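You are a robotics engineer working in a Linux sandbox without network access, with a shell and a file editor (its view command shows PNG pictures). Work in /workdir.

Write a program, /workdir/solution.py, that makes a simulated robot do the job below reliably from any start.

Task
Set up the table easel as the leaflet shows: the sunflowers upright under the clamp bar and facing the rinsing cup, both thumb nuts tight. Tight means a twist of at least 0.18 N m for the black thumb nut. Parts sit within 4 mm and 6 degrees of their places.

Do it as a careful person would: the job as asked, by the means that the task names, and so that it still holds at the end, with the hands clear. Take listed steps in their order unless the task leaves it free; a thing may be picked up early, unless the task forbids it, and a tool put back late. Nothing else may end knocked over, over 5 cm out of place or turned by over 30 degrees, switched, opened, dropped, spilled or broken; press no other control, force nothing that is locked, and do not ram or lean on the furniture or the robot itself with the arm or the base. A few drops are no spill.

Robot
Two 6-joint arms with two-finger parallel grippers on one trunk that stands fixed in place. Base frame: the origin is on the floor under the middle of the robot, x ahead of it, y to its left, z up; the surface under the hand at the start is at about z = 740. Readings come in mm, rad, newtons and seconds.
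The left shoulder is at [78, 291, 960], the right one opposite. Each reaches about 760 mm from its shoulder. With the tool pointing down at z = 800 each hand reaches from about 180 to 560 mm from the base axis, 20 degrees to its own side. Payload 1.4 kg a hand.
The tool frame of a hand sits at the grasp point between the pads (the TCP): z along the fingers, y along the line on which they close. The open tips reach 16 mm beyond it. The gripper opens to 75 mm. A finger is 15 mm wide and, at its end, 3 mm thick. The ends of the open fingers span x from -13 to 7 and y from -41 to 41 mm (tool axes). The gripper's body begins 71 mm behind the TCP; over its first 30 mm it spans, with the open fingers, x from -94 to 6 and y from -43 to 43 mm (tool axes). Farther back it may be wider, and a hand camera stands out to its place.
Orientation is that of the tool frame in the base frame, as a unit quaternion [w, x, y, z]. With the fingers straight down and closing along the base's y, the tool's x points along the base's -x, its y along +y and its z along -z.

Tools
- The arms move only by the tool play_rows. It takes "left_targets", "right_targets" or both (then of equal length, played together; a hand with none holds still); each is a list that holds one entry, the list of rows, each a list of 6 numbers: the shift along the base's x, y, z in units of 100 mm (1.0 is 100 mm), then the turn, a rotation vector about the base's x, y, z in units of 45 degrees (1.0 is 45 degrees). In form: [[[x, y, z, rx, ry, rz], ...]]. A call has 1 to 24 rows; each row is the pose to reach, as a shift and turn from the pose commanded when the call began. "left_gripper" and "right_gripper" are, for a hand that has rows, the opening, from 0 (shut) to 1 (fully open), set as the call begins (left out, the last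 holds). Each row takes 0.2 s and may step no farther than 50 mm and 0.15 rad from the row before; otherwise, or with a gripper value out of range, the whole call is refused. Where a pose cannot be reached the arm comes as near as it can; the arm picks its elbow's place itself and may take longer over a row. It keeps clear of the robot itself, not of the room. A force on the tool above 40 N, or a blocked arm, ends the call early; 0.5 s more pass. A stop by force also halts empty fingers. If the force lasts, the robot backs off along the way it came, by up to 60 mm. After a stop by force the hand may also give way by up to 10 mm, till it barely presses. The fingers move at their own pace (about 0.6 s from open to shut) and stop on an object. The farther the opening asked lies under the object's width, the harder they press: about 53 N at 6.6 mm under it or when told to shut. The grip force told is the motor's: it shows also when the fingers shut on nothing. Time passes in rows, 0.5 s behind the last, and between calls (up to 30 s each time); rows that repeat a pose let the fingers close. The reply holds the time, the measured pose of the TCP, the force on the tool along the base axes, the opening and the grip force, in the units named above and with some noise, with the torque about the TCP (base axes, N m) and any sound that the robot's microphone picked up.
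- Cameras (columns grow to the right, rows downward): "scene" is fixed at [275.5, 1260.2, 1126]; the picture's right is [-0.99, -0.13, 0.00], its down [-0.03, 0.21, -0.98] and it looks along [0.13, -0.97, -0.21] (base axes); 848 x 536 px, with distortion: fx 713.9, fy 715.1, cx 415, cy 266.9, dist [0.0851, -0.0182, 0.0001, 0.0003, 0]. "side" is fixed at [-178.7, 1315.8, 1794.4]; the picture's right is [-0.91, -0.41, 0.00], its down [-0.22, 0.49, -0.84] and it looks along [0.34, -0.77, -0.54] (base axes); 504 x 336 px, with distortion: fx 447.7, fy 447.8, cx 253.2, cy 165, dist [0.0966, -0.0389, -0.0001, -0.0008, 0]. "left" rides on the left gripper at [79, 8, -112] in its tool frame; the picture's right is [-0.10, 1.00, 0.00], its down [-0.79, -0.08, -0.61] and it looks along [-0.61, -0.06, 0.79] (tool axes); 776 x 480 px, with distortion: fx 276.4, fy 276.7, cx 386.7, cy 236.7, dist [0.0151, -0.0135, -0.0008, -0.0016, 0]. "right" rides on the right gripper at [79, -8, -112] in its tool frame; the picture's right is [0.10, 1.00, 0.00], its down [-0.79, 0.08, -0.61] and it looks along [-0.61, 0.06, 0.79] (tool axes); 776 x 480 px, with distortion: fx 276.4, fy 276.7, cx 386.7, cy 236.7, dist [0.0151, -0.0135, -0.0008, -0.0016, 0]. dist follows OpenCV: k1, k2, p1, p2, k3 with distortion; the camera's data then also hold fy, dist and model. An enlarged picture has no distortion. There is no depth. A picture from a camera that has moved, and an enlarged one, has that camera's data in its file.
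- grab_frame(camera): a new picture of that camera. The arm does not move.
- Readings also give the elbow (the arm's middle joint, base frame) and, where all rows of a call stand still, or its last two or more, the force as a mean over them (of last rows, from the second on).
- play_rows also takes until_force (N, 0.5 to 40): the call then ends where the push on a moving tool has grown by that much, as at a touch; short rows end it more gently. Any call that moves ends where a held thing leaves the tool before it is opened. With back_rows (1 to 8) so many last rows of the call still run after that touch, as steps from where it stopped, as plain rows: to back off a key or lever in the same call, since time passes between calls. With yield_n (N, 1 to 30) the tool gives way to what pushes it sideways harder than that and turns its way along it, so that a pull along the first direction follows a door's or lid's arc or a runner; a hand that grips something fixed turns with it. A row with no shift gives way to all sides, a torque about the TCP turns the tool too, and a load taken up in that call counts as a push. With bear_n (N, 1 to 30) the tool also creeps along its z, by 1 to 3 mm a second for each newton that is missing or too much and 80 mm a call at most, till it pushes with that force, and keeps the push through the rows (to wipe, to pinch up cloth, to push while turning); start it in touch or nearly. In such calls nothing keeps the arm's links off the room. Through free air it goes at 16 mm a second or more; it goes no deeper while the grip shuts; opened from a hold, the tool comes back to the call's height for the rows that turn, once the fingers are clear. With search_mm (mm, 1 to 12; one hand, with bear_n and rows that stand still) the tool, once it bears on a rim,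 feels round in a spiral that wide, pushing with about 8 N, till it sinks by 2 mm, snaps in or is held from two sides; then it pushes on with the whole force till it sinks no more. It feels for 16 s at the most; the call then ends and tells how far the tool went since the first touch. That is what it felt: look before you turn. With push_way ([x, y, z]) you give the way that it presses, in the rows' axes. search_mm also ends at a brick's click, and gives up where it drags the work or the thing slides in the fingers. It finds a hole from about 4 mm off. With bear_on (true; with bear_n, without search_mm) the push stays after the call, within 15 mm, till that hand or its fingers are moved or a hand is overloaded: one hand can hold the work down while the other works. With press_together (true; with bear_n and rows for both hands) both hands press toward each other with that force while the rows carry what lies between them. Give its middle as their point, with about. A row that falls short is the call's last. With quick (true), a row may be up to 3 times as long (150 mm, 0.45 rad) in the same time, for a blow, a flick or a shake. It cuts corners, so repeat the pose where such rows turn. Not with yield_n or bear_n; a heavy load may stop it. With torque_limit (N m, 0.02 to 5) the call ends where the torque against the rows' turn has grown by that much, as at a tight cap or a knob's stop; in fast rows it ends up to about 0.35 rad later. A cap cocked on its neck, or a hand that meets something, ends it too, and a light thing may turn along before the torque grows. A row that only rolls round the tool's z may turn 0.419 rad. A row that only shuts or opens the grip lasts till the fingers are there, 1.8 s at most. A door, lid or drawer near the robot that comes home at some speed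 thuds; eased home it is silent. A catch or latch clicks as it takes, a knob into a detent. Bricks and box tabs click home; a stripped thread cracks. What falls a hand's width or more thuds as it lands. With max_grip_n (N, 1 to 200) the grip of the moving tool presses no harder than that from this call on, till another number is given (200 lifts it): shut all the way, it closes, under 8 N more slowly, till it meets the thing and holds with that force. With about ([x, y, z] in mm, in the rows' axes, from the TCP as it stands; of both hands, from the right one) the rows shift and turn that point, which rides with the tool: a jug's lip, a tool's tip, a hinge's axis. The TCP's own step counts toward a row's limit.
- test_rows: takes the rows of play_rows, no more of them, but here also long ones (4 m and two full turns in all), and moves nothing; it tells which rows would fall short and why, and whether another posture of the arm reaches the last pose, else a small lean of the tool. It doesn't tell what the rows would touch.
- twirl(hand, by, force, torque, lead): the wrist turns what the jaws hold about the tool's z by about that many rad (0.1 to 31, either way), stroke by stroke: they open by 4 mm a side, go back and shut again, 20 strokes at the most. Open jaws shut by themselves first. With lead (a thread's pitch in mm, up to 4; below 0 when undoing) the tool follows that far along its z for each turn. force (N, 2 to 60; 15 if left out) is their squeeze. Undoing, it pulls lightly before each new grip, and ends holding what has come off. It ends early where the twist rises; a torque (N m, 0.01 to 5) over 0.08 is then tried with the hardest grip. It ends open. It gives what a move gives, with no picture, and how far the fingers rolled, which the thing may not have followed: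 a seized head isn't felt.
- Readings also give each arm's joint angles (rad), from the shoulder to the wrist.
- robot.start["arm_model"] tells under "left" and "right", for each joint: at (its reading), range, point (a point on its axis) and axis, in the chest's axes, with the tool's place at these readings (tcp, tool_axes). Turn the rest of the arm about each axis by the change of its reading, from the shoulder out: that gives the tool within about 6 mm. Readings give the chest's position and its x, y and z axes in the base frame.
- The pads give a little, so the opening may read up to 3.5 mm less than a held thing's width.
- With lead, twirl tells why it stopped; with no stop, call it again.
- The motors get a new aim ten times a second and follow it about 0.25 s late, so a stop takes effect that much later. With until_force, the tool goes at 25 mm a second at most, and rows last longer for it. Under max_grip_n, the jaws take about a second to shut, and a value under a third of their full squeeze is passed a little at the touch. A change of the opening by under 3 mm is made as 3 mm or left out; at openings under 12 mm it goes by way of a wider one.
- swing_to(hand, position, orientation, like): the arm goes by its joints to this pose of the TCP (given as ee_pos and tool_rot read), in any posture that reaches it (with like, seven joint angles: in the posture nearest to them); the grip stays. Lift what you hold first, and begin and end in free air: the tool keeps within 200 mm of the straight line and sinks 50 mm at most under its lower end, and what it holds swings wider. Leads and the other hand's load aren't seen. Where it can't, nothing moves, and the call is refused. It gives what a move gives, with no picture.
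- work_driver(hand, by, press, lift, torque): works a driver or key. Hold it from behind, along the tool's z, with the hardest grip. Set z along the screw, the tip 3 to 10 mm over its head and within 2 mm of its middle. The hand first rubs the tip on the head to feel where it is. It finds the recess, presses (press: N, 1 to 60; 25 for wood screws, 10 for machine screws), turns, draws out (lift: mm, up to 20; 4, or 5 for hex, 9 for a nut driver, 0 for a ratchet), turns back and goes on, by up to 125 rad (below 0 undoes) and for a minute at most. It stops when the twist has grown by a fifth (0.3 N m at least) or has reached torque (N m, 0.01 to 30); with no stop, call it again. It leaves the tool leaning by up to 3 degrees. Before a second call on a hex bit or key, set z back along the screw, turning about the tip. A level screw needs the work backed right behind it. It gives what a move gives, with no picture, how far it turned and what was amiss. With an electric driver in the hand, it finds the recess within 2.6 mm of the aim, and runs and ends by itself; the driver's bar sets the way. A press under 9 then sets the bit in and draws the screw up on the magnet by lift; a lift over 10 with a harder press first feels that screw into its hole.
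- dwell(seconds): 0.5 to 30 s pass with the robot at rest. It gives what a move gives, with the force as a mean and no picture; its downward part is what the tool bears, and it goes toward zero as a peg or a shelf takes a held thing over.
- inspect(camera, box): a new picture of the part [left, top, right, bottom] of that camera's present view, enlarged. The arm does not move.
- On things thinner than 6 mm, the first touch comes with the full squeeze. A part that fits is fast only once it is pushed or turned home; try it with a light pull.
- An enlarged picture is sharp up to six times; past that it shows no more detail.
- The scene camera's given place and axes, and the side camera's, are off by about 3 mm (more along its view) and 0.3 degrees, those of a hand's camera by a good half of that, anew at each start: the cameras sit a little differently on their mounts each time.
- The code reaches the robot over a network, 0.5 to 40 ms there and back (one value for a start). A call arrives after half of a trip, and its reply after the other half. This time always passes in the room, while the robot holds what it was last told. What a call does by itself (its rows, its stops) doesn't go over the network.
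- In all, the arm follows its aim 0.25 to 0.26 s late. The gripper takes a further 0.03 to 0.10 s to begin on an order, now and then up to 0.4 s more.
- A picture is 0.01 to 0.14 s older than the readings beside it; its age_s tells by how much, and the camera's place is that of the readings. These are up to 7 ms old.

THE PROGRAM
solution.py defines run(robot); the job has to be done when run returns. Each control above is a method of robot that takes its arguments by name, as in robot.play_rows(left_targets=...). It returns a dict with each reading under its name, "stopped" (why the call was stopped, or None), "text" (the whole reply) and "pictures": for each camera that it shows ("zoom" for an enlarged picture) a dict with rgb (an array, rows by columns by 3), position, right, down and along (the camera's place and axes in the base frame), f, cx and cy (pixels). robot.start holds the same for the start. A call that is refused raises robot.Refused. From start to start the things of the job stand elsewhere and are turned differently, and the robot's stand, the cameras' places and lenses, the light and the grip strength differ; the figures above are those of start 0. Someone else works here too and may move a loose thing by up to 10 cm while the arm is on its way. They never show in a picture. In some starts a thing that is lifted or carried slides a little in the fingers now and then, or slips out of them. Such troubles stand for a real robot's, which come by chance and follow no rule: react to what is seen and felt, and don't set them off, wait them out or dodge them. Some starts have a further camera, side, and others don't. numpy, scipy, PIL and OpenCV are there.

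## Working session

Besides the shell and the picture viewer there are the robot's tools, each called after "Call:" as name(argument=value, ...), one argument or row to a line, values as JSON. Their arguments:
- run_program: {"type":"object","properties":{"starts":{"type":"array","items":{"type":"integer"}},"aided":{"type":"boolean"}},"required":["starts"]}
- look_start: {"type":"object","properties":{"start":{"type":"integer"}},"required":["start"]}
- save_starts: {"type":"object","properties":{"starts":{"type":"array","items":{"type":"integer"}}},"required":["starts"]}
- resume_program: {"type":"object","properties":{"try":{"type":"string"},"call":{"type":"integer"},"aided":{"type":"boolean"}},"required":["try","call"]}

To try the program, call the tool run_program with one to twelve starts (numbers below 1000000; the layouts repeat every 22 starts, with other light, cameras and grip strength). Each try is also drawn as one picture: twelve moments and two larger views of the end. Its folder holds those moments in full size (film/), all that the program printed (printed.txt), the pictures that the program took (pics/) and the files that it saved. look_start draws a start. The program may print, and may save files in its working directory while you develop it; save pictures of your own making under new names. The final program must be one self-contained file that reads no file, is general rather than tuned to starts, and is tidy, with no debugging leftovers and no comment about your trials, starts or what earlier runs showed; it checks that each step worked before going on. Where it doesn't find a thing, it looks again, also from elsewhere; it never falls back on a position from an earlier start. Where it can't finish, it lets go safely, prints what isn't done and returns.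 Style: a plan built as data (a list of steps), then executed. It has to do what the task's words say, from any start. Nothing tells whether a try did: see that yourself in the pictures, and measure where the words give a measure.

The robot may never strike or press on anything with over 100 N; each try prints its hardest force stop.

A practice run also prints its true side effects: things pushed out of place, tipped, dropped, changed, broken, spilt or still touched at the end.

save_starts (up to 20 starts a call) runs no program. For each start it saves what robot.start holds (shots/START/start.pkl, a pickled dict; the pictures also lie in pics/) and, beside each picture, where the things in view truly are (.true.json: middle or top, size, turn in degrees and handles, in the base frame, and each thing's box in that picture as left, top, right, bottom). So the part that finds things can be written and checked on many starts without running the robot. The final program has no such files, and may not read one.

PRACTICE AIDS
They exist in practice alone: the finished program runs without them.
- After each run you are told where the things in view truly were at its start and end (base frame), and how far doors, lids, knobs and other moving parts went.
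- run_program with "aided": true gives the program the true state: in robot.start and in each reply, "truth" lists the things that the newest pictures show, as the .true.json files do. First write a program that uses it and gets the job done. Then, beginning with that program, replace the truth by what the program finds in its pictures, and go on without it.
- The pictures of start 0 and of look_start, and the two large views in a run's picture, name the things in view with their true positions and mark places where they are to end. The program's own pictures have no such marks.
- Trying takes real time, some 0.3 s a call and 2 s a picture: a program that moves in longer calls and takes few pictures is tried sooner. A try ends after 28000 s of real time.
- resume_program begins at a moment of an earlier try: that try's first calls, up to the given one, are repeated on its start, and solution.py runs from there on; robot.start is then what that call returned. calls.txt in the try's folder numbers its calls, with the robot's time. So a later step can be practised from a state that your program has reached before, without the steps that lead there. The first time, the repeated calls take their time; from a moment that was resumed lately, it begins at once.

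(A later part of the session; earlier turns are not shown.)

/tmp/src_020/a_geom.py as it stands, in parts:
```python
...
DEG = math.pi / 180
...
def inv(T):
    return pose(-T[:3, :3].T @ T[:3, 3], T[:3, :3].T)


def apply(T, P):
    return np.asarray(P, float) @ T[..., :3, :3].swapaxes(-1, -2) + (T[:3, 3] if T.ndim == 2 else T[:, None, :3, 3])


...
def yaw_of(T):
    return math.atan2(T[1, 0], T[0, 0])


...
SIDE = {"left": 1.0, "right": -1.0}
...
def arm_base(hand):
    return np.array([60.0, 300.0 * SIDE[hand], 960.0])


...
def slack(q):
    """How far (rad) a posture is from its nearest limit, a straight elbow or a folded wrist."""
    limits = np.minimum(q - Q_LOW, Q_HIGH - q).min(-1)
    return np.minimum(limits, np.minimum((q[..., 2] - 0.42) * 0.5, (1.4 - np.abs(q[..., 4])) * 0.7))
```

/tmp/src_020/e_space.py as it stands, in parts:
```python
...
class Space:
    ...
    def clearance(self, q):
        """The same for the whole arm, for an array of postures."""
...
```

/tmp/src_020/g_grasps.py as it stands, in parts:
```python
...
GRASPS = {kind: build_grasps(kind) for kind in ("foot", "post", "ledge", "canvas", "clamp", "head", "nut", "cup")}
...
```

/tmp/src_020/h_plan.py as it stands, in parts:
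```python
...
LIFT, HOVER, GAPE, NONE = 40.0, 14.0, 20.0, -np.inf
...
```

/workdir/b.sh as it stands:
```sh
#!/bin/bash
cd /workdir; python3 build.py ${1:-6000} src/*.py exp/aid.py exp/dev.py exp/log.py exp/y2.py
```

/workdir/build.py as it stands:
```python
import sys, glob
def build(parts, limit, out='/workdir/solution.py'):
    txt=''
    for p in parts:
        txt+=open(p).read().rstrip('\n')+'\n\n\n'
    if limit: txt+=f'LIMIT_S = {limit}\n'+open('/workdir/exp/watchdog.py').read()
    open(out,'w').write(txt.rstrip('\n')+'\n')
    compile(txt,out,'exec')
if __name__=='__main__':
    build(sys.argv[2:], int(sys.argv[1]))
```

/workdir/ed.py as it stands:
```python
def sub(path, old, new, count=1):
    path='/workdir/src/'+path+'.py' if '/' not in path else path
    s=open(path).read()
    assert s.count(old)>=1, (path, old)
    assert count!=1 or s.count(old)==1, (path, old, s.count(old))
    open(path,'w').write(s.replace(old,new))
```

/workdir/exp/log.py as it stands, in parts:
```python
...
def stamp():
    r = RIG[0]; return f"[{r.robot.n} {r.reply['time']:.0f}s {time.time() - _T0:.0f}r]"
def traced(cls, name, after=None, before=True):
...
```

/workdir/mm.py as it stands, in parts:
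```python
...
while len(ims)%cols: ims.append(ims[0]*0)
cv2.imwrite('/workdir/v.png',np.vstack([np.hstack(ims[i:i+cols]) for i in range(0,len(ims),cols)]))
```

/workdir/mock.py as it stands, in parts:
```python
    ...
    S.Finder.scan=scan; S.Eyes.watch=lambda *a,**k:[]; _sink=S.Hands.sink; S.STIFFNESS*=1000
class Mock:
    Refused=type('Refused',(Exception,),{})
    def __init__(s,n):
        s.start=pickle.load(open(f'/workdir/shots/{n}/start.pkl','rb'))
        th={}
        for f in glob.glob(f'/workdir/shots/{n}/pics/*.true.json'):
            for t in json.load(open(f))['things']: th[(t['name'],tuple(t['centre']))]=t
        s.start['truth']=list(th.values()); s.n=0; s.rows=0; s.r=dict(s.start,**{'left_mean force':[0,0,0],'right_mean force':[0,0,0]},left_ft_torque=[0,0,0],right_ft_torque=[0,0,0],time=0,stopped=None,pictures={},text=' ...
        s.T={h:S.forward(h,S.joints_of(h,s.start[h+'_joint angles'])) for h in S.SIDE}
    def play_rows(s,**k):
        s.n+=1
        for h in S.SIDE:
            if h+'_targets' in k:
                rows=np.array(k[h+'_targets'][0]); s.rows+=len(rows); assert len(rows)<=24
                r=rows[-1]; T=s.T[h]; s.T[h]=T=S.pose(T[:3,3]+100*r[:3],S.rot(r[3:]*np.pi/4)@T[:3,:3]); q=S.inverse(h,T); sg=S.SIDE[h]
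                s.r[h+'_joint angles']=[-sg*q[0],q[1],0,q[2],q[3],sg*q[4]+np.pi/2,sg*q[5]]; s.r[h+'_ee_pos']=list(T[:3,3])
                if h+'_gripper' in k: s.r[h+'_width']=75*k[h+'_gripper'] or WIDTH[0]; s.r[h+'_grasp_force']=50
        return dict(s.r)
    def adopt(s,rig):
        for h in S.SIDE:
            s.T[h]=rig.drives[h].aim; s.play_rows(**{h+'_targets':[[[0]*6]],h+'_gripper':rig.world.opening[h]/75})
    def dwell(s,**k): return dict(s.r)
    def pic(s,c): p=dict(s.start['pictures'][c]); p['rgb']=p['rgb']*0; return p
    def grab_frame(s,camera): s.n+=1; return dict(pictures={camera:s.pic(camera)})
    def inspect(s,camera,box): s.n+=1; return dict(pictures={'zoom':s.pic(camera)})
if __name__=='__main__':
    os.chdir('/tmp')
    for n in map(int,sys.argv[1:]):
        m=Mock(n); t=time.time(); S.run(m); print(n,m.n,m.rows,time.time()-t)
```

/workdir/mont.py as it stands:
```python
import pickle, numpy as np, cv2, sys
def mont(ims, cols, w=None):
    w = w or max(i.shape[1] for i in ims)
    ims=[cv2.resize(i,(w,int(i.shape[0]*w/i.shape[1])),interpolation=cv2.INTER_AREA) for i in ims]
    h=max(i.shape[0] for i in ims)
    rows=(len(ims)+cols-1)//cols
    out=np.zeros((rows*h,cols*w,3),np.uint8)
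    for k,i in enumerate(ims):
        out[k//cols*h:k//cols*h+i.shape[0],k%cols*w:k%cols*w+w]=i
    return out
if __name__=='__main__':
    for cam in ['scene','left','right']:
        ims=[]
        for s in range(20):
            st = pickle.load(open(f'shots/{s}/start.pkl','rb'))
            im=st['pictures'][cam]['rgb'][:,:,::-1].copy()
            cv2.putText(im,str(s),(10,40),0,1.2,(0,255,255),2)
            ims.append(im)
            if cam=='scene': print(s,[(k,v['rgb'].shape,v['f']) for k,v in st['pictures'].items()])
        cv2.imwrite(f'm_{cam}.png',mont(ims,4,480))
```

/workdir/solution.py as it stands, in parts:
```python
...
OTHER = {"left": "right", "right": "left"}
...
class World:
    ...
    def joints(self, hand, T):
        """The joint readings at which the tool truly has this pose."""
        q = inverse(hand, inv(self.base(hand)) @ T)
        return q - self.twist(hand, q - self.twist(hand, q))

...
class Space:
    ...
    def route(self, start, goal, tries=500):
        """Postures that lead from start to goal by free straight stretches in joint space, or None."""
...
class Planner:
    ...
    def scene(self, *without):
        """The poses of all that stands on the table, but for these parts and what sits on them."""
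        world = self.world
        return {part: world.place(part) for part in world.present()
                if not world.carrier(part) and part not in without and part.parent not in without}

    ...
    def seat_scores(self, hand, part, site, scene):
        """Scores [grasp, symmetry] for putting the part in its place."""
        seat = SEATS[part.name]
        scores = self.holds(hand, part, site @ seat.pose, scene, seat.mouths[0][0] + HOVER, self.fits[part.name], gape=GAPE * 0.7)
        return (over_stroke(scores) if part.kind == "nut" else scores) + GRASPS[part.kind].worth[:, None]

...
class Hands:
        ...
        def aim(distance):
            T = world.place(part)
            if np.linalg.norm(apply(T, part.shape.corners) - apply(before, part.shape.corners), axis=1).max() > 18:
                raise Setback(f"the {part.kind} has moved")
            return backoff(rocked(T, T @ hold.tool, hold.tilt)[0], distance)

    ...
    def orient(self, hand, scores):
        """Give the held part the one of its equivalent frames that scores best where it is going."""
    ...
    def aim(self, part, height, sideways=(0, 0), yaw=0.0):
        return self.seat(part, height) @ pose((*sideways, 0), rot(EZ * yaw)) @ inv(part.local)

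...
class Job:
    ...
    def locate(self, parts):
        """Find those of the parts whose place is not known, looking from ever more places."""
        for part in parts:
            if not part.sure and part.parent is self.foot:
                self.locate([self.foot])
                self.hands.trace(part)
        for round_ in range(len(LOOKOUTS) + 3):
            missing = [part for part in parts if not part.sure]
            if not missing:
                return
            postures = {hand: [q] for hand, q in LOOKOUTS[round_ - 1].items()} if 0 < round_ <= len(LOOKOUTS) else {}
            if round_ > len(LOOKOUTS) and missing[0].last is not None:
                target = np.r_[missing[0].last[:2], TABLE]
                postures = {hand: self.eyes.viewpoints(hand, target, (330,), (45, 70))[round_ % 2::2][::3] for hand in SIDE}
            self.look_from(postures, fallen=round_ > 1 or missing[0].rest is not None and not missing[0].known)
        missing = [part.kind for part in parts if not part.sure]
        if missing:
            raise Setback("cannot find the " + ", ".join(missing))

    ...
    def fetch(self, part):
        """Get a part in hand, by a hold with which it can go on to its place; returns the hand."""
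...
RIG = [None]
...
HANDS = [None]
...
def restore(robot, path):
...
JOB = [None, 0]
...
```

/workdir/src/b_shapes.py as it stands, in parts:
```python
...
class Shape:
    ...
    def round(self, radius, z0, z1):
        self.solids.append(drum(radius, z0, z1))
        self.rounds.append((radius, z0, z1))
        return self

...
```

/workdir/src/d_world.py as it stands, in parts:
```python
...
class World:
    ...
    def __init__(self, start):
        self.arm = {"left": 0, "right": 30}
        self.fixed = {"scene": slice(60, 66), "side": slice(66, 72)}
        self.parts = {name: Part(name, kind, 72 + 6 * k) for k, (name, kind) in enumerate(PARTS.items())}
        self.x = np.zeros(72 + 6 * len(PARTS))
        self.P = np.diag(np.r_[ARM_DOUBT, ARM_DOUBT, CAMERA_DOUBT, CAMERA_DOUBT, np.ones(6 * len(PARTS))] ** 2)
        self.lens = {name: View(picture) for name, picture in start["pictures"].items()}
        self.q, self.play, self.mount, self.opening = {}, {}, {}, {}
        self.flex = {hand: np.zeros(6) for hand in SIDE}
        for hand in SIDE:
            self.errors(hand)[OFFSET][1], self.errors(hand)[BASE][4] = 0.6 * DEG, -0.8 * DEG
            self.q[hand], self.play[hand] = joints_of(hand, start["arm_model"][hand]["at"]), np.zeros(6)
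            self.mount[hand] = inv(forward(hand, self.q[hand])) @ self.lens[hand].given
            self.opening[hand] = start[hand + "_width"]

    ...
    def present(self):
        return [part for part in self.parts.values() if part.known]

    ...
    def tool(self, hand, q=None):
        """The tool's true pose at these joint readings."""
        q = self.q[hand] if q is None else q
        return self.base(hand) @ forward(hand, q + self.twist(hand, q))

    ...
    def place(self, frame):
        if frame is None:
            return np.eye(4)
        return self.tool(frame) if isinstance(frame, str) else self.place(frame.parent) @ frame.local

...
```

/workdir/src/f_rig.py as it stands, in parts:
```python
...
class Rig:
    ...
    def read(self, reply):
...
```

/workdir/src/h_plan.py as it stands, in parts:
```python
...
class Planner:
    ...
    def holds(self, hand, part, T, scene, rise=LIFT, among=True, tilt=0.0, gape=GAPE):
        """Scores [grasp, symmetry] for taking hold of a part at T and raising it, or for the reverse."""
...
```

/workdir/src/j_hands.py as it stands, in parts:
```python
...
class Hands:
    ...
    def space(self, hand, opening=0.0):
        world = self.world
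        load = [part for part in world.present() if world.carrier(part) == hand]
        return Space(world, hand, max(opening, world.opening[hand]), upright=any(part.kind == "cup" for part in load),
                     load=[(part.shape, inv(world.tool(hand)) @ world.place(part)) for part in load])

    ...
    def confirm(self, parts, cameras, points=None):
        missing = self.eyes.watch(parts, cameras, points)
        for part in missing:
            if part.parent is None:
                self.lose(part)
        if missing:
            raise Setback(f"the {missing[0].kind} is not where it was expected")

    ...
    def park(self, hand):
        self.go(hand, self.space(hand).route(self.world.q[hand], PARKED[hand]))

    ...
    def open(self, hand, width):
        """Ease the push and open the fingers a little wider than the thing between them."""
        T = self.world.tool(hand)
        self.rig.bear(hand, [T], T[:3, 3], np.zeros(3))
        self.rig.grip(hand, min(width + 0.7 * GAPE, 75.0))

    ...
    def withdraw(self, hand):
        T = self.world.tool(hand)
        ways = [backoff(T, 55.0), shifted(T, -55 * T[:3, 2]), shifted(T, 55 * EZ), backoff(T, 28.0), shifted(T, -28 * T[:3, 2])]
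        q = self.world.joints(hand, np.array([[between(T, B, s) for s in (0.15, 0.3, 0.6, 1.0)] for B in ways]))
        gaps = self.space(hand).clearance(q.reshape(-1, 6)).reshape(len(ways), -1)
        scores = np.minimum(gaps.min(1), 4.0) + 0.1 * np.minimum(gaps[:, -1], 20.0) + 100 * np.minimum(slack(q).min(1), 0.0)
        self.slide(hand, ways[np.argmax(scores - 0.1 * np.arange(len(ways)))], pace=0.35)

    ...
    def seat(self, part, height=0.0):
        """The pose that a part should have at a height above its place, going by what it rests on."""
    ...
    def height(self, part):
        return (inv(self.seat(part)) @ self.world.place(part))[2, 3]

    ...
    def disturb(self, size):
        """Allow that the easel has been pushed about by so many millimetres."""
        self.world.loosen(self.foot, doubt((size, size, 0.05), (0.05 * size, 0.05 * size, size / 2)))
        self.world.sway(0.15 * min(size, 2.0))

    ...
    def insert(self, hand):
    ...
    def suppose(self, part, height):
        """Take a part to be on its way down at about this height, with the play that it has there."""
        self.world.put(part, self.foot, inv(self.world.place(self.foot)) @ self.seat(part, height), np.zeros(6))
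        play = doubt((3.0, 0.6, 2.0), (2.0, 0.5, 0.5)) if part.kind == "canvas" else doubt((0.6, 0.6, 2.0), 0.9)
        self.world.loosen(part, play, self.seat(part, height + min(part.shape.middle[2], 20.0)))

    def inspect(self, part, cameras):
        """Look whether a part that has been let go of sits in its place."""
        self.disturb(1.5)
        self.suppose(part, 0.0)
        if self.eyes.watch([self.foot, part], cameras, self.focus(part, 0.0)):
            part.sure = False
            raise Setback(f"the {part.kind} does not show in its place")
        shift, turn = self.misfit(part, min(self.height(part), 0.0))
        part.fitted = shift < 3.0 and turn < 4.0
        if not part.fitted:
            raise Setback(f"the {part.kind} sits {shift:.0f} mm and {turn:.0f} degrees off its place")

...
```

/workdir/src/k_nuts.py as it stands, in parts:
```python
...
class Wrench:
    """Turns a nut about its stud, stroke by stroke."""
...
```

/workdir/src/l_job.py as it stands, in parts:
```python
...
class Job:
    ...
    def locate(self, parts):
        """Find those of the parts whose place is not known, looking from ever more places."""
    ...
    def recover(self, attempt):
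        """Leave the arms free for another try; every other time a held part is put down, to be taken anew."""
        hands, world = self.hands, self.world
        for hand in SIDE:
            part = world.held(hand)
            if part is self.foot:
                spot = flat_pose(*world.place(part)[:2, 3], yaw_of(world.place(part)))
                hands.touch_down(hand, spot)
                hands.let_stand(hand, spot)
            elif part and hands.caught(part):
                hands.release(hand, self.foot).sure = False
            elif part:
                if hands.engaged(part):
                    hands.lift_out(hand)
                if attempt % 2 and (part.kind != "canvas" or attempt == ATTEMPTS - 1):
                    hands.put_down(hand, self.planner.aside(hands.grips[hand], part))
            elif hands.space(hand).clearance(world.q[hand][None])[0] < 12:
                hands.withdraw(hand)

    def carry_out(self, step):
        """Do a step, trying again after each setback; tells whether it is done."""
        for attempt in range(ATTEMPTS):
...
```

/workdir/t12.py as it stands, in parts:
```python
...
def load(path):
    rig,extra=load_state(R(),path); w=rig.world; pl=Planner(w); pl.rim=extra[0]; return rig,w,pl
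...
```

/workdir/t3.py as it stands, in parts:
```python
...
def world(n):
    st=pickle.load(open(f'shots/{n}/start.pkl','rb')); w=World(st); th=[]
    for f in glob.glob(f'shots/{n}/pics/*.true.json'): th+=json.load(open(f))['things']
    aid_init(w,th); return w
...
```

```bash
cd /workdir && python3 - <<'EOF'
import sys; sys.path.insert(0,'/workdir')
from ed import sub
sub('j_hands','''        self.disturb(1.5)
        self.suppose(part, 0.0)
''','''        self.suppose(part, 0.0)
        self.disturb(1.5)
''')
sub('l_job','''            elif hands.space(hand).clearance(world.q[hand][None])[0] < 12:
                hands.withdraw(hand)
''','''            elif hands.space(hand).clearance(world.q[hand][None])[0] < 12:
                if self.rig.reply[hand + "_grasp_force"] > 3.0:
                    hands.open(hand, world.opening[hand])
                hands.withdraw(hand)
''')
sub('l_job','''        for hand in SIDE:
            self.hands.park(hand)
''','''        self.locate([self.foot])
        for hand in SIDE:
            self.hands.park(hand)
        self.hands.disturb(1.0)
        self.hands.confirm([self.foot], self.eyes.fixed)
''')
open('/workdir/exp/log.py','a').write('''traced(Wrench, 'start'); traced(Wrench, 'tighten'); traced(Wrench, 'approach')
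def _turned(s, r, hand, seat, tool, start, end, press, **k):
    D = inv(seat) @ s.world.tool(hand) @ inv(tool); rep = s.rig.reply; lever = s.world.tool(hand)[:3, 3] - seat[:3, 3]
    tw = rep[hand + '_ft_torque'][2] + np.cross(lever / 1000, rep[hand + '_contact_force'])[2]
    print(f"     TURN {end / DEG:.0f} got {-yaw_of(D) / DEG:.1f} d {D[:3, 3]} tilt {math.acos(min(D[2, 2], 1)) / DEG:.1f} F {np.array(rep[hand + '_contact_force'])} M {np.array(rep[hand + '_ft_torque'])} tw {tw:.2f} w {rep[hand + '_width']} {'SOUND ' + rep['text'][-80:] if 'sound' in rep['text'].lower() else ''}")
traced(Wrench, 'turn', _turned, False)
traced(Wrench, 'take', lambda s, r, p, hold, h, f: print(stamp(), f"TAKE h {h:.2f} seen {s.hands.height(p):.1f} w {s.world.opening[hold.hand]} foot {s.world.place(s.hands.foot)[:2, 3]} {yaw_of(s.world.place(s.hands.foot)) / DEG:.1f} q {(s.world.q[hold.hand] / DEG).round()}"), False)
''')
EOF
sed -i 's/traced(Rig, .bear., lambda s, r, h, poses, point, force, \*\*k: print(f.     bear {len(poses)} {-force\[2\]:.0f}N., state(h)), False)/traced(Rig, "bear", lambda s, r, h, poses, point, force, **k: s.world.held(h) and print(f"     bear {len(poses)} {-force[2]:.0f}N", state(h)), False)/' exp/log.py; grep -n '"bear"' exp/log.py | head -2
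./b.sh 9000; export OMP_NUM_THREADS=1 OPENBLAS_NUM_THREADS=1; nproc; timeout 500 python3 mock.py 5; grep -E "TAKE|: " /tmp/log.txt | head -40 | cut -c1-150
```

```text
36:traced(Rig, "bear", lambda s, r, h, poses, point, force, **k: s.world.held(h) and print(f"     bear {len(poses)} {-force[2]:.0f}N", state(h)), False)
1
GAVE UP: tighten the first thumb nut | 6 setbacks ['tighten the first thumb nut: the nut does not get tight', 'tighten the first thumb nut: the nut does not get tight']
5 1877 4170 29.821186304092407
[223 0s 26r] TAKE h 6.03 seen 6.0 w 27.2 foot [ 475.   -125.04] -180.0 q [ 9. 35. 60. 59. 46. 55.]
[229 0s 26r] TAKE h 5.74 seen 5.7 w 27.2 foot [ 475.   -125.04] -180.0 q [ 8. 35. 60. 59. 46. 55.]
[235 0s 26r] TAKE h 5.45 seen 5.5 w 27.2 foot [ 475.   -125.04] -180.0 q [ 8. 35. 60. 59. 46. 55.]
[241 0s 26r] TAKE h 5.16 seen 5.2 w 27.2 foot [ 475.   -125.04] -180.0 q [ 8. 35. 60. 59. 46. 55.]
[247 0s 26r] TAKE h 4.87 seen 4.9 w 27.2 foot [ 475.   -125.04] -180.0 q [ 8. 35. 60. 59. 46. 55.]
[253 0s 26r] TAKE h 4.57 seen 4.6 w 27.2 foot [ 475.   -125.04] -180.0 q [ 8. 35. 60. 59. 46. 55.]
[259 0s 26r] TAKE h 4.28 seen 4.3 w 27.2 foot [ 475.   -125.04] -180.0 q [ 8. 35. 60. 59. 46. 55.]
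[265 0s 26r] TAKE h 3.99 seen 4.0 w 27.2 foot [ 475.   -125.04] -180.0 q [ 8. 35. 60. 58. 46. 55.]
[271 0s 26r] TAKE h 3.70 seen 3.7 w 27.2 foot [ 475.   -125.04] -180.0 q [ 8. 34. 60. 58. 46. 55.]
[277 0s 26r] TAKE h 3.41 seen 3.4 w 27.2 foot [ 475.   -125.04] -180.0 q [ 8. 34. 60. 58. 46. 55.]
[283 0s 26r] TAKE h 3.12 seen 3.1 w 27.2 foot [ 475.   -125.04] -180.0 q [ 8. 34. 60. 58. 46. 55.]
[289 0s 26r] TAKE h 2.82 seen 2.8 w 27.2 foot [ 475.   -125.04] -180.0 q [ 8. 34. 60. 58. 46. 55.]
[295 0s 26r] TAKE h 2.53 seen 2.5 w 27.2 foot [ 475.   -125.04] -180.0 q [ 8. 34. 61. 58. 46. 55.]
[301 0s 26r] TAKE h 2.24 seen 2.2 w 27.2 foot [ 475.   -125.04] -180.0 q [ 8. 34. 61. 58. 46. 55.]
[307 0s 26r] TAKE h 1.95 seen 1.9 w 27.2 foot [ 475.   -125.04] -180.0 q [ 8. 34. 61. 58. 46. 55.]
[313 0s 26r] TAKE h 1.66 seen 1.7 w 27.2 foot [ 475.   -125.04] -180.0 q [ 8. 34. 61. 58. 46. 55.]
[319 0s 26r] TAKE h 1.37 seen 1.4 w 27.2 foot [ 475.   -125.04] -180.0 q [ 8. 34. 61. 58. 46. 55.]
[325 0s 26r] TAKE h 1.07 seen 1.1 w 27.2 foot [ 475.   -125.04] -180.0 q [ 8. 34. 61. 58. 46. 55.]
[331 0s 26r] TAKE h 0.78 seen 0.8 w 27.2 foot [ 475.   -125.04] -180.0 q [ 8. 34. 61. 58. 46. 55.]
[337 0s 26r] TAKE h 0.49 seen 0.5 w 27.2 foot [ 475.   -125.04] -180.0 q [ 8. 34. 61. 58. 46. 55.]
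[360 0s 26r] TAKE h 0.20 seen 0.2 w 27.2 foot [ 475.   -125.04] -180.0 q [ 8. 34. 61. 58. 46. 55.]
[383 0s 26r] TAKE h 0.00 seen 0.0 w 27.2 foot [ 475.   -125.04] -180.0 q [ 8. 34. 61. 57. 46. 55.]
[406 0s 26r] TAKE h 0.00 seen 0.0 w 27.2 foot [ 475.   -125.04] -180.0 q [ 8. 34. 61. 57. 46. 55.]
[429 0s 26r] TAKE h 0.00 seen 0.0 w 27.2 foot [ 475.   -125.04] -180.0 q [ 8. 34. 61. 57. 46. 55.]
[452 0s 27r] TAKE h 0.00 seen 0.0 w 27.2 foot [ 475.   -125.04] -180.0 q [ 8. 34. 61. 57. 46. 55.]
[475 0s 27r] TAKE h 0.00 seen 0.0 w 27.2 foot [ 475.   -125.04] -180.0 q [ 8. 34. 61. 57. 46. 55.]
[498 0s 27r] TAKE h 0.00 seen 0.0 w 27.2 foot [ 475.   -125.04] -180.0 q [ 8. 34. 61. 57. 46. 55.]
[521 0s 27r] TAKE h 0.00 seen 0.0 w 27.2 foot [ 475.   -125.04] -180.0 q [ 8. 34. 61. 57. 46. 55.]
[544 0s 27r] TAKE h 0.00 seen 0.0 w 27.2 foot [ 475.   -125.04] -180.0 q [ 8. 34. 61. 57. 46. 55.]
[567 0s 27r] TAKE h 0.00 seen 0.0 w 27.2 foot [ 475.   -125.04] -180.0 q [ 8. 34. 61. 57. 46. 55.]
tighten the first thumb nut: the nut does not get tight
[596 0s 27r] TAKE h 0.00 seen 0.0 w 27.2 foot [ 475.   -125.04] -180.0 q [11. 24. 79. 38. 37. 36.]
[617 0s 27r] TAKE h 0.00 seen 0.0 w 27.2 foot [ 475.   -125.04] -180.0 q [10. 24. 79. 38. 37. 36.]
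[638 0s 27r] TAKE h 0.00 seen 0.0 w 27.2 foot [ 475.   -125.04] -180.0 q [10. 24. 79. 38. 37. 36.]
[659 0s 27r] TAKE h 0.00 seen 0.0 w 27.2 foot [ 475.   -125.04] -180.0 q [10. 24. 79. 38. 37. 36.]
[680 0s 27r] TAKE h 0.00 seen 0.0 w 27.2 foot [ 475.   -125.04] -180.0 q [10. 24. 79. 38. 37. 36.]
[701 0s 27r] TAKE h 0.00 seen 0.0 w 27.2 foot [ 475.   -125.04] -180.0 q [10. 24. 79. 38. 37. 36.]
[722 0s 27r] TAKE h 0.00 seen 0.0 w 27.2 foot [ 475.   -125.04] -180.0 q [10. 24. 79. 38. 37. 36.]
[743 0s 27r] TAKE h 0.00 seen 0.0 w 27.2 foot [ 475.   -125.04] -180.0 q [10. 24. 79. 38. 37. 36.]
[764 0s 27r] TAKE h 0.00 seen 0.0 w 27.2 foot [ 475.   -125.04] -180.0 q [10. 24. 79. 38. 37. 36.]
```

```bash
cd /workdir && python3 - <<'EOF'
s=open('mock.py').read()
s=s.replace("class Mock:","""if hasattr(S,'Wrench'):
    _draw=S.Wrench.draw
    def draw(self,hand,*a):
        m=self.rig.robot._r; m.r[hand+'_ft_torque']=[0,0,0.6 if len(a[-1])>10 else 0.1]; r=_draw(self,hand,*a); m.r[hand+'_ft_torque']=[0,0,0]; return r
    S.Wrench.draw=draw
class Mock:""")
open('mock.py','w').write(s)
EOF
export OMP_NUM_THREADS=1 OPENBLAS_NUM_THREADS=1; timeout 550 python3 mock.py 5 0
```

```text
done | 0 setbacks []
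5 539 2632 39.26517987251282
GAVE UP: tighten the first thumb nut | 6 setbacks ['tighten the first thumb nut: found no way to take the nut to its place', 'tighten the first thumb nut: found no way to take the nut to its place']
0 211 910 45.710952281951904
```

Call:
save_starts(
  starts=[20,21],
)

```text
shots/20: start.pkl, pics/000_scene.true.json, pics/000_right.true.json, pics/000_left.true.json, pics/000_side.true.json
shots/21: start.pkl, pics/000_scene.true.json, pics/000_right.true.json, pics/000_left.true.json, pics/000_side.true.json
```

```bash
cd /workdir && sed -i "s/m=Mock(n); t=time.time(); S.run(m); print(n,m.n,m.rows,time.time()-t)/m=Mock(n); t=time.time(); S.run(m); print(n,m.n,m.rows,round(time.time()-t),flush=True); os.system(f'mkdir -p mk{n}; mv log.txt step*.pkl mk{n}\/')/" mock.py && export OMP_NUM_THREADS=1 OPENBLAS_NUM_THREADS=1; timeout 1700 python3 mock.py $(seq 0 21) > /tmp/mock_all.txt 2>&1; cut -c1-150 /tmp/mock_all.txt
```

```text
Still running in the background as job /tmp/bash_jobs.1000/3acf7fd8cfbb (pid 7326).
```

```bash
paste - - < /tmp/mock_all.txt | cut -c1-260; for n in $(seq 0 21); do echo -n "$n: "; grep -E "move_foot|put_down|grasp " /tmp/mk$n/log.txt | sed -E 's/^\[[^]]*\] //; s/grasp ([a-z0-9]+) <(.)[a-z]* .*tilt ([-0-9]+) s ([-0-9.]+)>/\1:\2\4/; s/move_foot.*/MOVE/; s/put_down.*/>/' | tr '\n' ' '; echo; done
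```

```text
GAVE UP: tighten the first thumb nut | 6 setbacks ['tighten the first thumb nut: found no way to take the nut to its place', 'tighten the first thumb nut: found no way to take the nut to its place']	0 211 910 45
GAVE UP: slide the ledge down the uprights | 6 setbacks ['de the ledge down the uprights: found no way to take the ledge to its place', 'de the ledge down the uprights: found no way to take the ledge to its place']	1 44 191 36
GAVE UP: set the rinsing cup in its recess | 6 setbacks ['set the rinsing cup in its recess: the left arm has no free way', 'set the rinsing cup in its recess: the left arm has no free way']	2 566 2553 57
done | 0 setbacks []	3 573 2858 33
done | 0 setbacks []	4 593 2825 27
done | 0 setbacks []	5 539 2632 35
GAVE UP: set the rinsing cup in its recess | 12 setbacks ['set the rinsing cup in its recess: the right arm has no free way', 'set the rinsing cup in its recess: the right arm has no free way']	6 582 2943 79
done | 0 setbacks []	7 634 3148 45
done | 0 setbacks []	8 579 2725 37
GAVE UP: set the rinsing cup in its recess | 6 setbacks ['et the rinsing cup in its recess: found no way to take the cup to its place', 'et the rinsing cup in its recess: found no way to take the cup to its place']	9 594 2616 52
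done | 0 setbacks []	10 609 2590 28
done | 0 setbacks []	11 566 2927 31
GAVE UP: stand the canvas in the ledge | 6 setbacks ['stand the canvas in the ledge: found no way to take the canvas to its place', 'stand the canvas in the ledge: found no way to take the canvas to its place']	12 120 535 46
done | 0 setbacks []	13 500 2586 34
done | 0 setbacks []	14 515 2554 31
GAVE UP: slide the ledge down the uprights | 6 setbacks ['de the ledge down the uprights: found no way to take the ledge to its place', 'de the ledge down the uprights: found no way to take the ledge to its place']	15 73 298 27
GAVE UP: set the rinsing cup in its recess | 12 setbacks ['set the rinsing cup in its recess: the left arm has no free way', 'set the rinsing cup in its recess: the left arm has no free way']	16 528 2517 84
done | 0 setbacks []	17 584 2810 25
GAVE UP: set the rinsing cup in its recess | 12 setbacks ['set the rinsing cup in its recess: the left arm has no free way', 'set the rinsing cup in its recess: the left arm has no free way']	18 510 2561 83
GAVE UP: put the head bar on the studs | 6 setbacks ['put the head bar on the studs: found no way to take the head to its place', 'put the head bar on the studs: found no way to take the head to its place']	19 205 884 61
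GAVE UP: slide the ledge down the uprights | 6 setbacks ['de the ledge down the uprights: found no way to take the ledge to its place', 'de the ledge down the uprights: found no way to take the ledge to its place']	20 60 282 44
done | 0 setbacks []	21 561 2726 43
0: MOVE foot:r-0.9 post1:l-0.6 post2:l-2.8 ledge:r-1.9 canvas:r-0.4 clamp:r-2.9 > clamp:r-0.7 head:l-3.1 > head:r-0.7 
1: post1:l-0.8 post2:l-0.6 
2: MOVE foot:r-0.9 post1:l-1.4 post2:l-1.2 ledge:r-0.8 canvas:r-0.8 clamp:r-1.6 head:l-0.8 nut1:l-1.1 nut2:r-0.9 cup:l-0.1 > cup:l-0.1 > cup:l-0.1 > 
3: MOVE foot:r-5.7 post1:l-3.7 > post1:l-1.5 post2:l-2.9 MOVE foot:r-1.4 ledge:r-3.2 > ledge:r-1.0 canvas:r-2.5 clamp:r-0.4 head:l-3.2 > head:r-0.5 nut1:r-0.6 nut2:r-0.5 cup:l-0.2 
4: MOVE foot:r-5.4 post1:l-3.2 > post1:l-0.9 post2:l-3.2 > post2:l-0.6 ledge:r-2.9 > ledge:r-0.7 canvas:r-3.5 clamp:r-0.4 head:r-0.7 nut1:r-0.5 nut2:l-3.1 > nut2:r-0.6 cup:r-0.3 
5: MOVE foot:r-0.7 post1:l-1.3 post2:l-2.0 ledge:l-2.5 canvas:r-1.0 clamp:r-0.7 head:r-1.5 nut1:l-3.1 > nut1:r-0.9 nut2:r-0.8 cup:l-0.1 
6: MOVE foot:r-0.7 post1:l-3.2 > post1:r-0.8 post2:l-0.9 ledge:r-2.9 > ledge:r-0.7 canvas:r-0.2 clamp:r-1.9 head:l-3.1 > head:r-0.6 nut1:l-3.0 > nut1:r-0.8 nut2:r-0.9 cup:l-3.9 > cup:r-1.7 > > > > > > 
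7: MOVE foot:r-0.9 post1:l-3.2 > post1:l-0.6 post2:l-0.9 ledge:r-4.9 > ledge:r-2.7 canvas:r-3.4 > canvas:l-1.2 clamp:r-3.0 > clamp:r-0.8 head:l-3.9 > head:r-1.7 nut1:l-0.9 nut2:l-3.1 > nut2:r-0.9 cup:l-0.1 
8: MOVE foot:r-0.8 post1:l-1.0 post2:l-1.3 ledge:l-2.9 > ledge:r-0.7 canvas:r-1.5 clamp:r-0.6 head:l-1.6 nut1:l-0.9 nut2:l-3.1 > nut2:r-0.9 cup:l-2.3 > cup:r-0.1 
9: MOVE foot:r-0.8 post1:r-4.5 > post1:r-2.3 post2:r-4.2 > post2:r-2.0 MOVE foot:r-1.4 ledge:r-1.6 canvas:r-3.8 clamp:r-1.0 head:l-0.8 nut1:l-0.8 nut2:r-0.9 
10: post1:l-1.0 post2:l-0.6 ledge:l-0.7 canvas:r-0.6 clamp:r-0.8 head:l-3.1 > head:r-0.7 nut1:l-3.4 nut2:l-0.9 cup:l-0.1 
11: post1:l-3.3 > post1:r-0.6 post2:l-3.2 > post2:l-0.7 MOVE foot:l-1.4 ledge:r-1.4 canvas:r-4.0 clamp:r-3.0 > clamp:r-0.8 head:l-0.8 nut1:r-1.3 nut2:r-0.9 cup:l-0.2 
12: post1:l-3.2 > post1:l-1.0 post2:l-0.9 ledge:r-3.3 > ledge:r-1.1 
13: post1:l-0.8 post2:l-0.7 ledge:r-1.9 canvas:r-2.9 clamp:r-1.6 head:r-2.4 nut1:r-0.9 nut2:r-0.9 cup:l-0.2 
14: post1:r-3.2 > post1:r-1.0 post2:l-1.6 MOVE foot:l-1.4 ledge:r-1.0 canvas:r-2.6 clamp:r-0.8 head:l-0.6 nut1:l-0.9 nut2:r-0.9 cup:l-0.4 
15: MOVE foot:r-0.7 post1:r-3.6 > post1:l-0.6 post2:l-1.1 
16: post1:l-0.6 post2:l-0.6 MOVE foot:l-4.1 ledge:l-0.7 canvas:r-1.1 clamp:r-2.9 > clamp:l-0.7 head:l-0.6 nut1:l-0.9 nut2:l-0.9 cup:l-0.1 > > > > > > 
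17: post1:l-1.0 post2:l-0.7 ledge:r-3.2 > ledge:r-1.0 canvas:r-2.5 > canvas:r-0.3 clamp:r-0.7 head:l-3.1 > head:r-0.7 nut1:l-3.1 > nut1:r-0.9 nut2:r-0.9 cup:l-0.1 
18: MOVE foot:l-1.1 post1:l-0.6 post2:l-2.2 MOVE foot:r-1.4 ledge:l-1.0 canvas:r-1.4 clamp:r-0.7 head:l-0.7 nut1:l-0.9 nut2:l-0.9 cup:l-0.1 > > > > > > 
19: MOVE foot:r-2.0 post1:l-3.2 > post1:l-0.6 post2:l-2.1 MOVE foot:r-1.2 ledge:r-3.0 > ledge:r-0.8 canvas:r-4.4 clamp:r-0.6 
20: MOVE foot:r-0.7 post1:l-0.6 post2:l-0.8 
21: MOVE foot:r-0.7 post1:r-3.2 > post1:r-0.6 post2:l-0.7 MOVE foot:r-1.4 ledge:r-3.6 > ledge:r-1.4 canvas:r-0.6 clamp:r-2.0 head:l-0.7 nut1:l-0.9 nut2:l-1.3 cup:l-0.2 
```

```bash
cd /workdir && for n in 2 16 6; do echo "## $n"; awk '/=====.*rinsing/{f=1} f' /tmp/mk$n/log.txt | head -16 | cut -c1-170; done; cat off.py | head -20
```

```text
## 2
===== [523 0s 112r] set the rinsing cup in its recess
[523 0s 112r] grasp cup <left pad [ 0. -0. 35.] z [-0.6 -0.2 -0.8] tilt 0 s -0.1>
     settle 0.80 
     grip 0 -> 47.2 50N t 0
   shut 47.2 50
   inhand [-0.33 -0.    1.38] [-0. -0.  0.] foot [449.81  -0.14] -90.0 h 33.4 d [-380.98  -11.  ] r [ -0.07   0.07 1
[528 0s 112r] bring left
[528 0s 115r] park right
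set the rinsing cup in its recess: the left arm has no free way
[529 0s 118r] recover 0
[529 0s 118r] bring left
set the rinsing cup in its recess: the left arm has no free way
[529 0s 122r] recover 1
[529 0s 122r] put_down left ([330. 240. 740.] 77)
   inhand [-0.33 -0.    1.38] [-0. -0.  0.] foot [449.81  -0.14] -90.0 h 34.2 d [-240.16  -44.78] r [ -0.01   0.03 1
     settle 1.01 h 1.4 d [-240.12  -44.49] r [  0.04  -0.11 166.99] F [-0.3  0.5  0.1] M [0 0 0]
## 16
===== [522 0s 674r] set the rinsing cup in its recess
[522 0s 674r] grasp cup <left pad [-0.  0. 35.] z [ 0.5  0.3 -0.8] tilt 0 s -0.1>
     settle 0.80 
     grip 0 -> 47.2 50N t 0
   shut 47.2 50
   inhand [-0.3   0.    1.35] [ 0.   -0.02 -0.  ] foot [424.75  50.14] -75.0 h 33.4 d [-268.64  137.78] r [ -0.05  -0.04 -
[527 0s 675r] bring left
[527 0s 678r] park right
set the rinsing cup in its recess: the left arm has no free way
[528 0s 682r] recover 0
[528 0s 682r] bring left
set the rinsing cup in its recess: the left arm has no free way
[528 0s 686r] recover 1
[528 0s 686r] put_down left ([300. 270. 740.] -120)
making ready again: the left arm has no free way
[528 0s 690r] recover 1
## 6
===== [560 0s 264r] set the rinsing cup in its recess
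[560 0s 265r] grasp cup <left pad [ 0.  0. 34.] z [ 0.1  0.2 -1. ] tilt 0 s -3.9>
     settle 0.65 
     grip 0 -> 47.2 50N t 0
   shut 47.2 50
   inhand [0.2  0.   1.35] [-0.    0.02  0.  ] foot [ 474.96 -175.06] 60.0 h 33.1 d [339.49 184.69] r [  -0.07    0.12 -
[565 0s 265r] put_down left ([300. -60. 740.] -88)
   inhand [0.2  0.   1.35] [-0.    0.02  0.  ] foot [ 474.96 -175.06] 60.0 h 34.2 d [ 12.74 283.9 ] r [   0.12   -0.06 -
     settle 1.11 h 1.7 d [ 12.03 283.77] r [  -0.09   -0.09 -148.01] F [-0.6 -0.7  0.5] M [0 0 0]
     bear 2 0N h -1.4 d [ 12.19 284.08] r [   0.      0.01 -148.01] F [-0.6 -0.7  0.5] M [0 0 0]
     bear 2 0N h -4.4 d [ 12.18 284.07] r [  -0.      0.01 -148.02] F [-0.6 -0.7  0.5] M [0 0 0]
     bear 2 1N h -7.4 d [ 12.18 284.08] r [  -0.      0.01 -148.02] F [-0.6 -0.7  0.5] M [0 0 0]
     bear 2 1N h -10.5 d [ 12.18 284.08] r [  -0.      0.   -148.02] F [-0.6 -0.7  0.5] M [0 0 0]
[572 0s 265r] release left None
     bear 1 -0N h -10.5 d [ 12.2  284.11] r [   0.      0.01 -148.02] F [-0.6 -0.7  0.5] M [0 0 0]
     grip 62 -> 62.0 50N t 0
import pickle, sys, time, glob, json
for f in sorted(glob.glob('/workdir/src/*.py')): exec(compile(open(f).read(),f,'exec'))
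np.set_printoptions(precision=2,suppress=True,linewidth=170)
exec(open('/workdir/exp/aid.py').read())
from mont import mont
```

```bash
cd /workdir && cat > mk.py <<'EOF'
import sys, os, io, contextlib
from mock import *
from solution import *
def job_at(n, k, d='/tmp/mk%d'):
    m=Mock(n); job,_=S.restore(m, (d%n)+f'/step{k:02d}.pkl'); S.RIG[0],S.HANDS[0],S.JOB[0]=job.rig,job.hands,job
    os.chdir('/tmp'); return job
quiet=lambda: contextlib.redirect_stdout(io.StringIO())
EOF
cat > t20.py <<'EOF'
from mk import *
for n in (2,16,18):
    job=job_at(n,10); w=job.world; H=job.hands; cup=w.parts['cup']
    with quiet():
        hand=job.fetch(cup); H.park(OTHER[hand])
    H.orient(hand,job.planner.seat_scores(hand,cup,w.place(job.foot),job.planner.scene()))
    q=w.joints(hand,H.aim(cup,12+32)); sp=H.space(hand)
    print(n,hand,w.q[hand]/DEG,q/DEG,sp.clearance(np.array([w.q[hand],q,w.joints(hand,H.aim(cup,12+14)),w.joints(hand,H.aim(cup,0))])))
    line=np.linspace(w.q[hand],q,12); print(sp.clearance(line)); sp.upright=False; print(sp.clearance(line)); t=time.time(); r=sp.route(w.q[hand],q); print(r and len(r),time.time()-t)
EOF
export OMP_NUM_THREADS=1 OPENBLAS_NUM_THREADS=1; timeout 300 python3 t20.py
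```

```text
2 left [ 36.61  44.12  97.55  62.25 -30.08  48.95] [-62.8   44.87  90.85  46.06  37.17 -86.56] [39.35 15.   10.71 -7.  ]
[39.35 23.44 -1.   -1.   -1.   -1.   -1.   -1.   -1.   -1.   -7.41 15.  ]
[ 39.35  23.44   9.85  -0.59  -7.35 -10.71  -9.85 -35.02 -48.25 -36.    -7.41  15.  ]
5 2.6744577884674072
16 left [ 25.24  46.28  92.64  59.44 -33.56  59.26] [-62.62  47.5   86.25  59.02  35.22 -68.21] [39.46 15.   10.7  -7.  ]
[ 39.46  24.7   12.34  -1.    -1.    -1.    -1.    -1.    -1.   -27.44  -9.5   15.  ]
[ 39.46  24.7   12.34   2.99  -3.13  -5.99 -23.8  -38.53 -46.8  -27.44  -9.5   15.  ]
6 2.713689088821411
18 left [ 15.25  45.42  93.64  48.4  -37.3   78.29] [-61.74  43.92  93.07  55.26  35.4  -69.37] [39.24 12.33  8.3  -7.  ]
[39.24 21.84 -1.   -1.   -1.   -1.   -1.   -1.   -1.   -1.    3.   12.33]
[ 39.24  21.84   7.27  -4.29 -12.57 -20.19 -46.67 -41.34 -53.3  -35.43   3.    12.33]
4 2.100562572479248
```

```bash
cd /workdir && python3 - <<'EOF'
import sys; sys.path.insert(0,'/workdir')
from ed import sub
sub('e_space','alone=False, upright=False, trunk=True','alone=False, trunk=True')
sub('e_space','self.world, self.hand, self.load, self.upright = world, hand, list(load), upright','self.world, self.hand, self.load = world, hand, list(load)')
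sub('e_space','''        if self.upright:
            gaps[(T @ self.load[0][1])[:, 2, 2] < math.cos(14 * DEG)] = -1.0
''','')
sub('e_space',' and not self.upright:',':')
sub('j_hands','''world.opening[hand]), upright=any(part.kind == "cup" for part in load),
''','''world.opening[hand]),
''')
EOF
./b.sh 9000; cat > t21.py <<'EOF'
from mk import *
import cv2
def draw(w,extra=(),title='',mark=None):
    s=0.55; im=np.full((int(800*s),int(1400*s),3),255,np.uint8)
    px=lambda P: np.column_stack([(700-P[:,1])*s,(900-P[:,0])*s]).astype(np.int32)
    for p,T in [(p,w.place(p)) for p in w.present()]+list(extra):
        for so in p.shape.solids: cv2.polylines(im,[cv2.convexHull(px(apply(T,so.corners)))],True,(0,0,255) if p is mark else (0,0,0),1)
        cv2.putText(im,p.name,tuple(int(v) for v in px(apply(T,p.shape.middle)[None])[0]),0,0.35,(255,0,0),1)
    for h in SIDE: cv2.circle(im,tuple(int(v) for v in px(arm_base(h)[None]+(50,0,0))[0]),6,(0,150,0),-1)
    cv2.putText(im,title,(5,15),0,0.5,(0,0,0),1); return im
def diag(job,name):
    w=job.world; pl=job.planner; p=w.parts[name]; T=w.place(p); G=GRASPS[p.kind]; sc=pl.scene(p); out=f'{name} at {apply(T,p.shape.middle).round()} {yaw_of(T)/DEG:.0f} foot {w.place(job.foot)[:2,3].round()} {yaw_of(w.place(job.foot))/DEG:.0f}'
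    for h in SIDE:
        s0=slack(w.joints(h,T@G.poses)); free=pl.holds(h,p,T,{}); full=pl.holds(h,p,T,sc); use=pl.seat_scores(h,p,w.place(job.foot),sc)
        out+=f'\n   {h}: reach {(s0>0.025).any(1).sum()} (best {s0.max():.2f}) alone {(free>NONE).any(1).sum()} in scene {(full>NONE).any(1).sum()} seat {(use>NONE).any(1).sum()}'
    print(out)
if __name__=='__main__':
    ims=[]
    for n,k,name in ((0,8,'nut1'),(1,4,'ledge'),(9,10,'cup'),(12,5,'canvas'),(15,4,'ledge'),(19,7,'head'),(20,4,'ledge')):
        job=job_at(n,k); print(n,end=' '); diag(job,name); ims.append(draw(job.world,title=str(n),mark=job.world.parts[name]))
    ims.append(ims[0]*0+255); cv2.imwrite('/workdir/v.png',np.vstack([np.hstack(ims[k:k+2]) for k in range(0,8,2)]))
EOF
export OMP_NUM_THREADS=1 OPENBLAS_NUM_THREADS=1; timeout 300 python3 t21.py
```

```text
0 nut1 at [305. 150. 746.] -152 foot [ 550. -125.] -135
   left: reach 11 (best 0.88) alone 8 in scene 8 seat 0
   right: reach 11 (best 0.80) alone 8 in scene 8 seat 1
1 ledge at [ 688. -363.  753.] -62 foot [ 448. -121.] 176
   left: reach 0 (best -0.09) alone 0 in scene 0 seat 0
   right: reach 13 (best 0.16) alone 4 in scene 0 seat 0
9 cup at [745. 146. 765.] 38 foot [500. -75.] -30
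   left: reach 0 (best 0.01) alone 0 in scene 0 seat 4
   right: reach 0 (best -0.09) alone 0 in scene 0 seat 9
12 canvas at [ 637. -415.  811.] -78 foot [ 532. -132.] -120
   left: reach 0 (best -0.09) alone 0 in scene 0 seat 0
   right: reach 0 (best -0.02) alone 0 in scene 0 seat 15
15 ledge at [ 336. -541.  753.] 80 foot [ 425. -250.] -180
   left: reach 0 (best -0.09) alone 0 in scene 0 seat 0
   right: reach 95 (best 0.80) alone 61 in scene 44 seat 0
19 head at [ 610. -144.  747.] -88 foot [ 425. -125.] -105
   left: reach 0 (best -0.09) alone 0 in scene 0 seat 4
   right: reach 0 (best -0.09) alone 0 in scene 0 seat 28
20 ledge at [ 292. -480.  753.] -87 foot [ 350. -100.] 0
   left: reach 0 (best -0.09) alone 0 in scene 0 seat 0
   right: reach 96 (best 0.85) alone 59 in scene 59 seat 0
```

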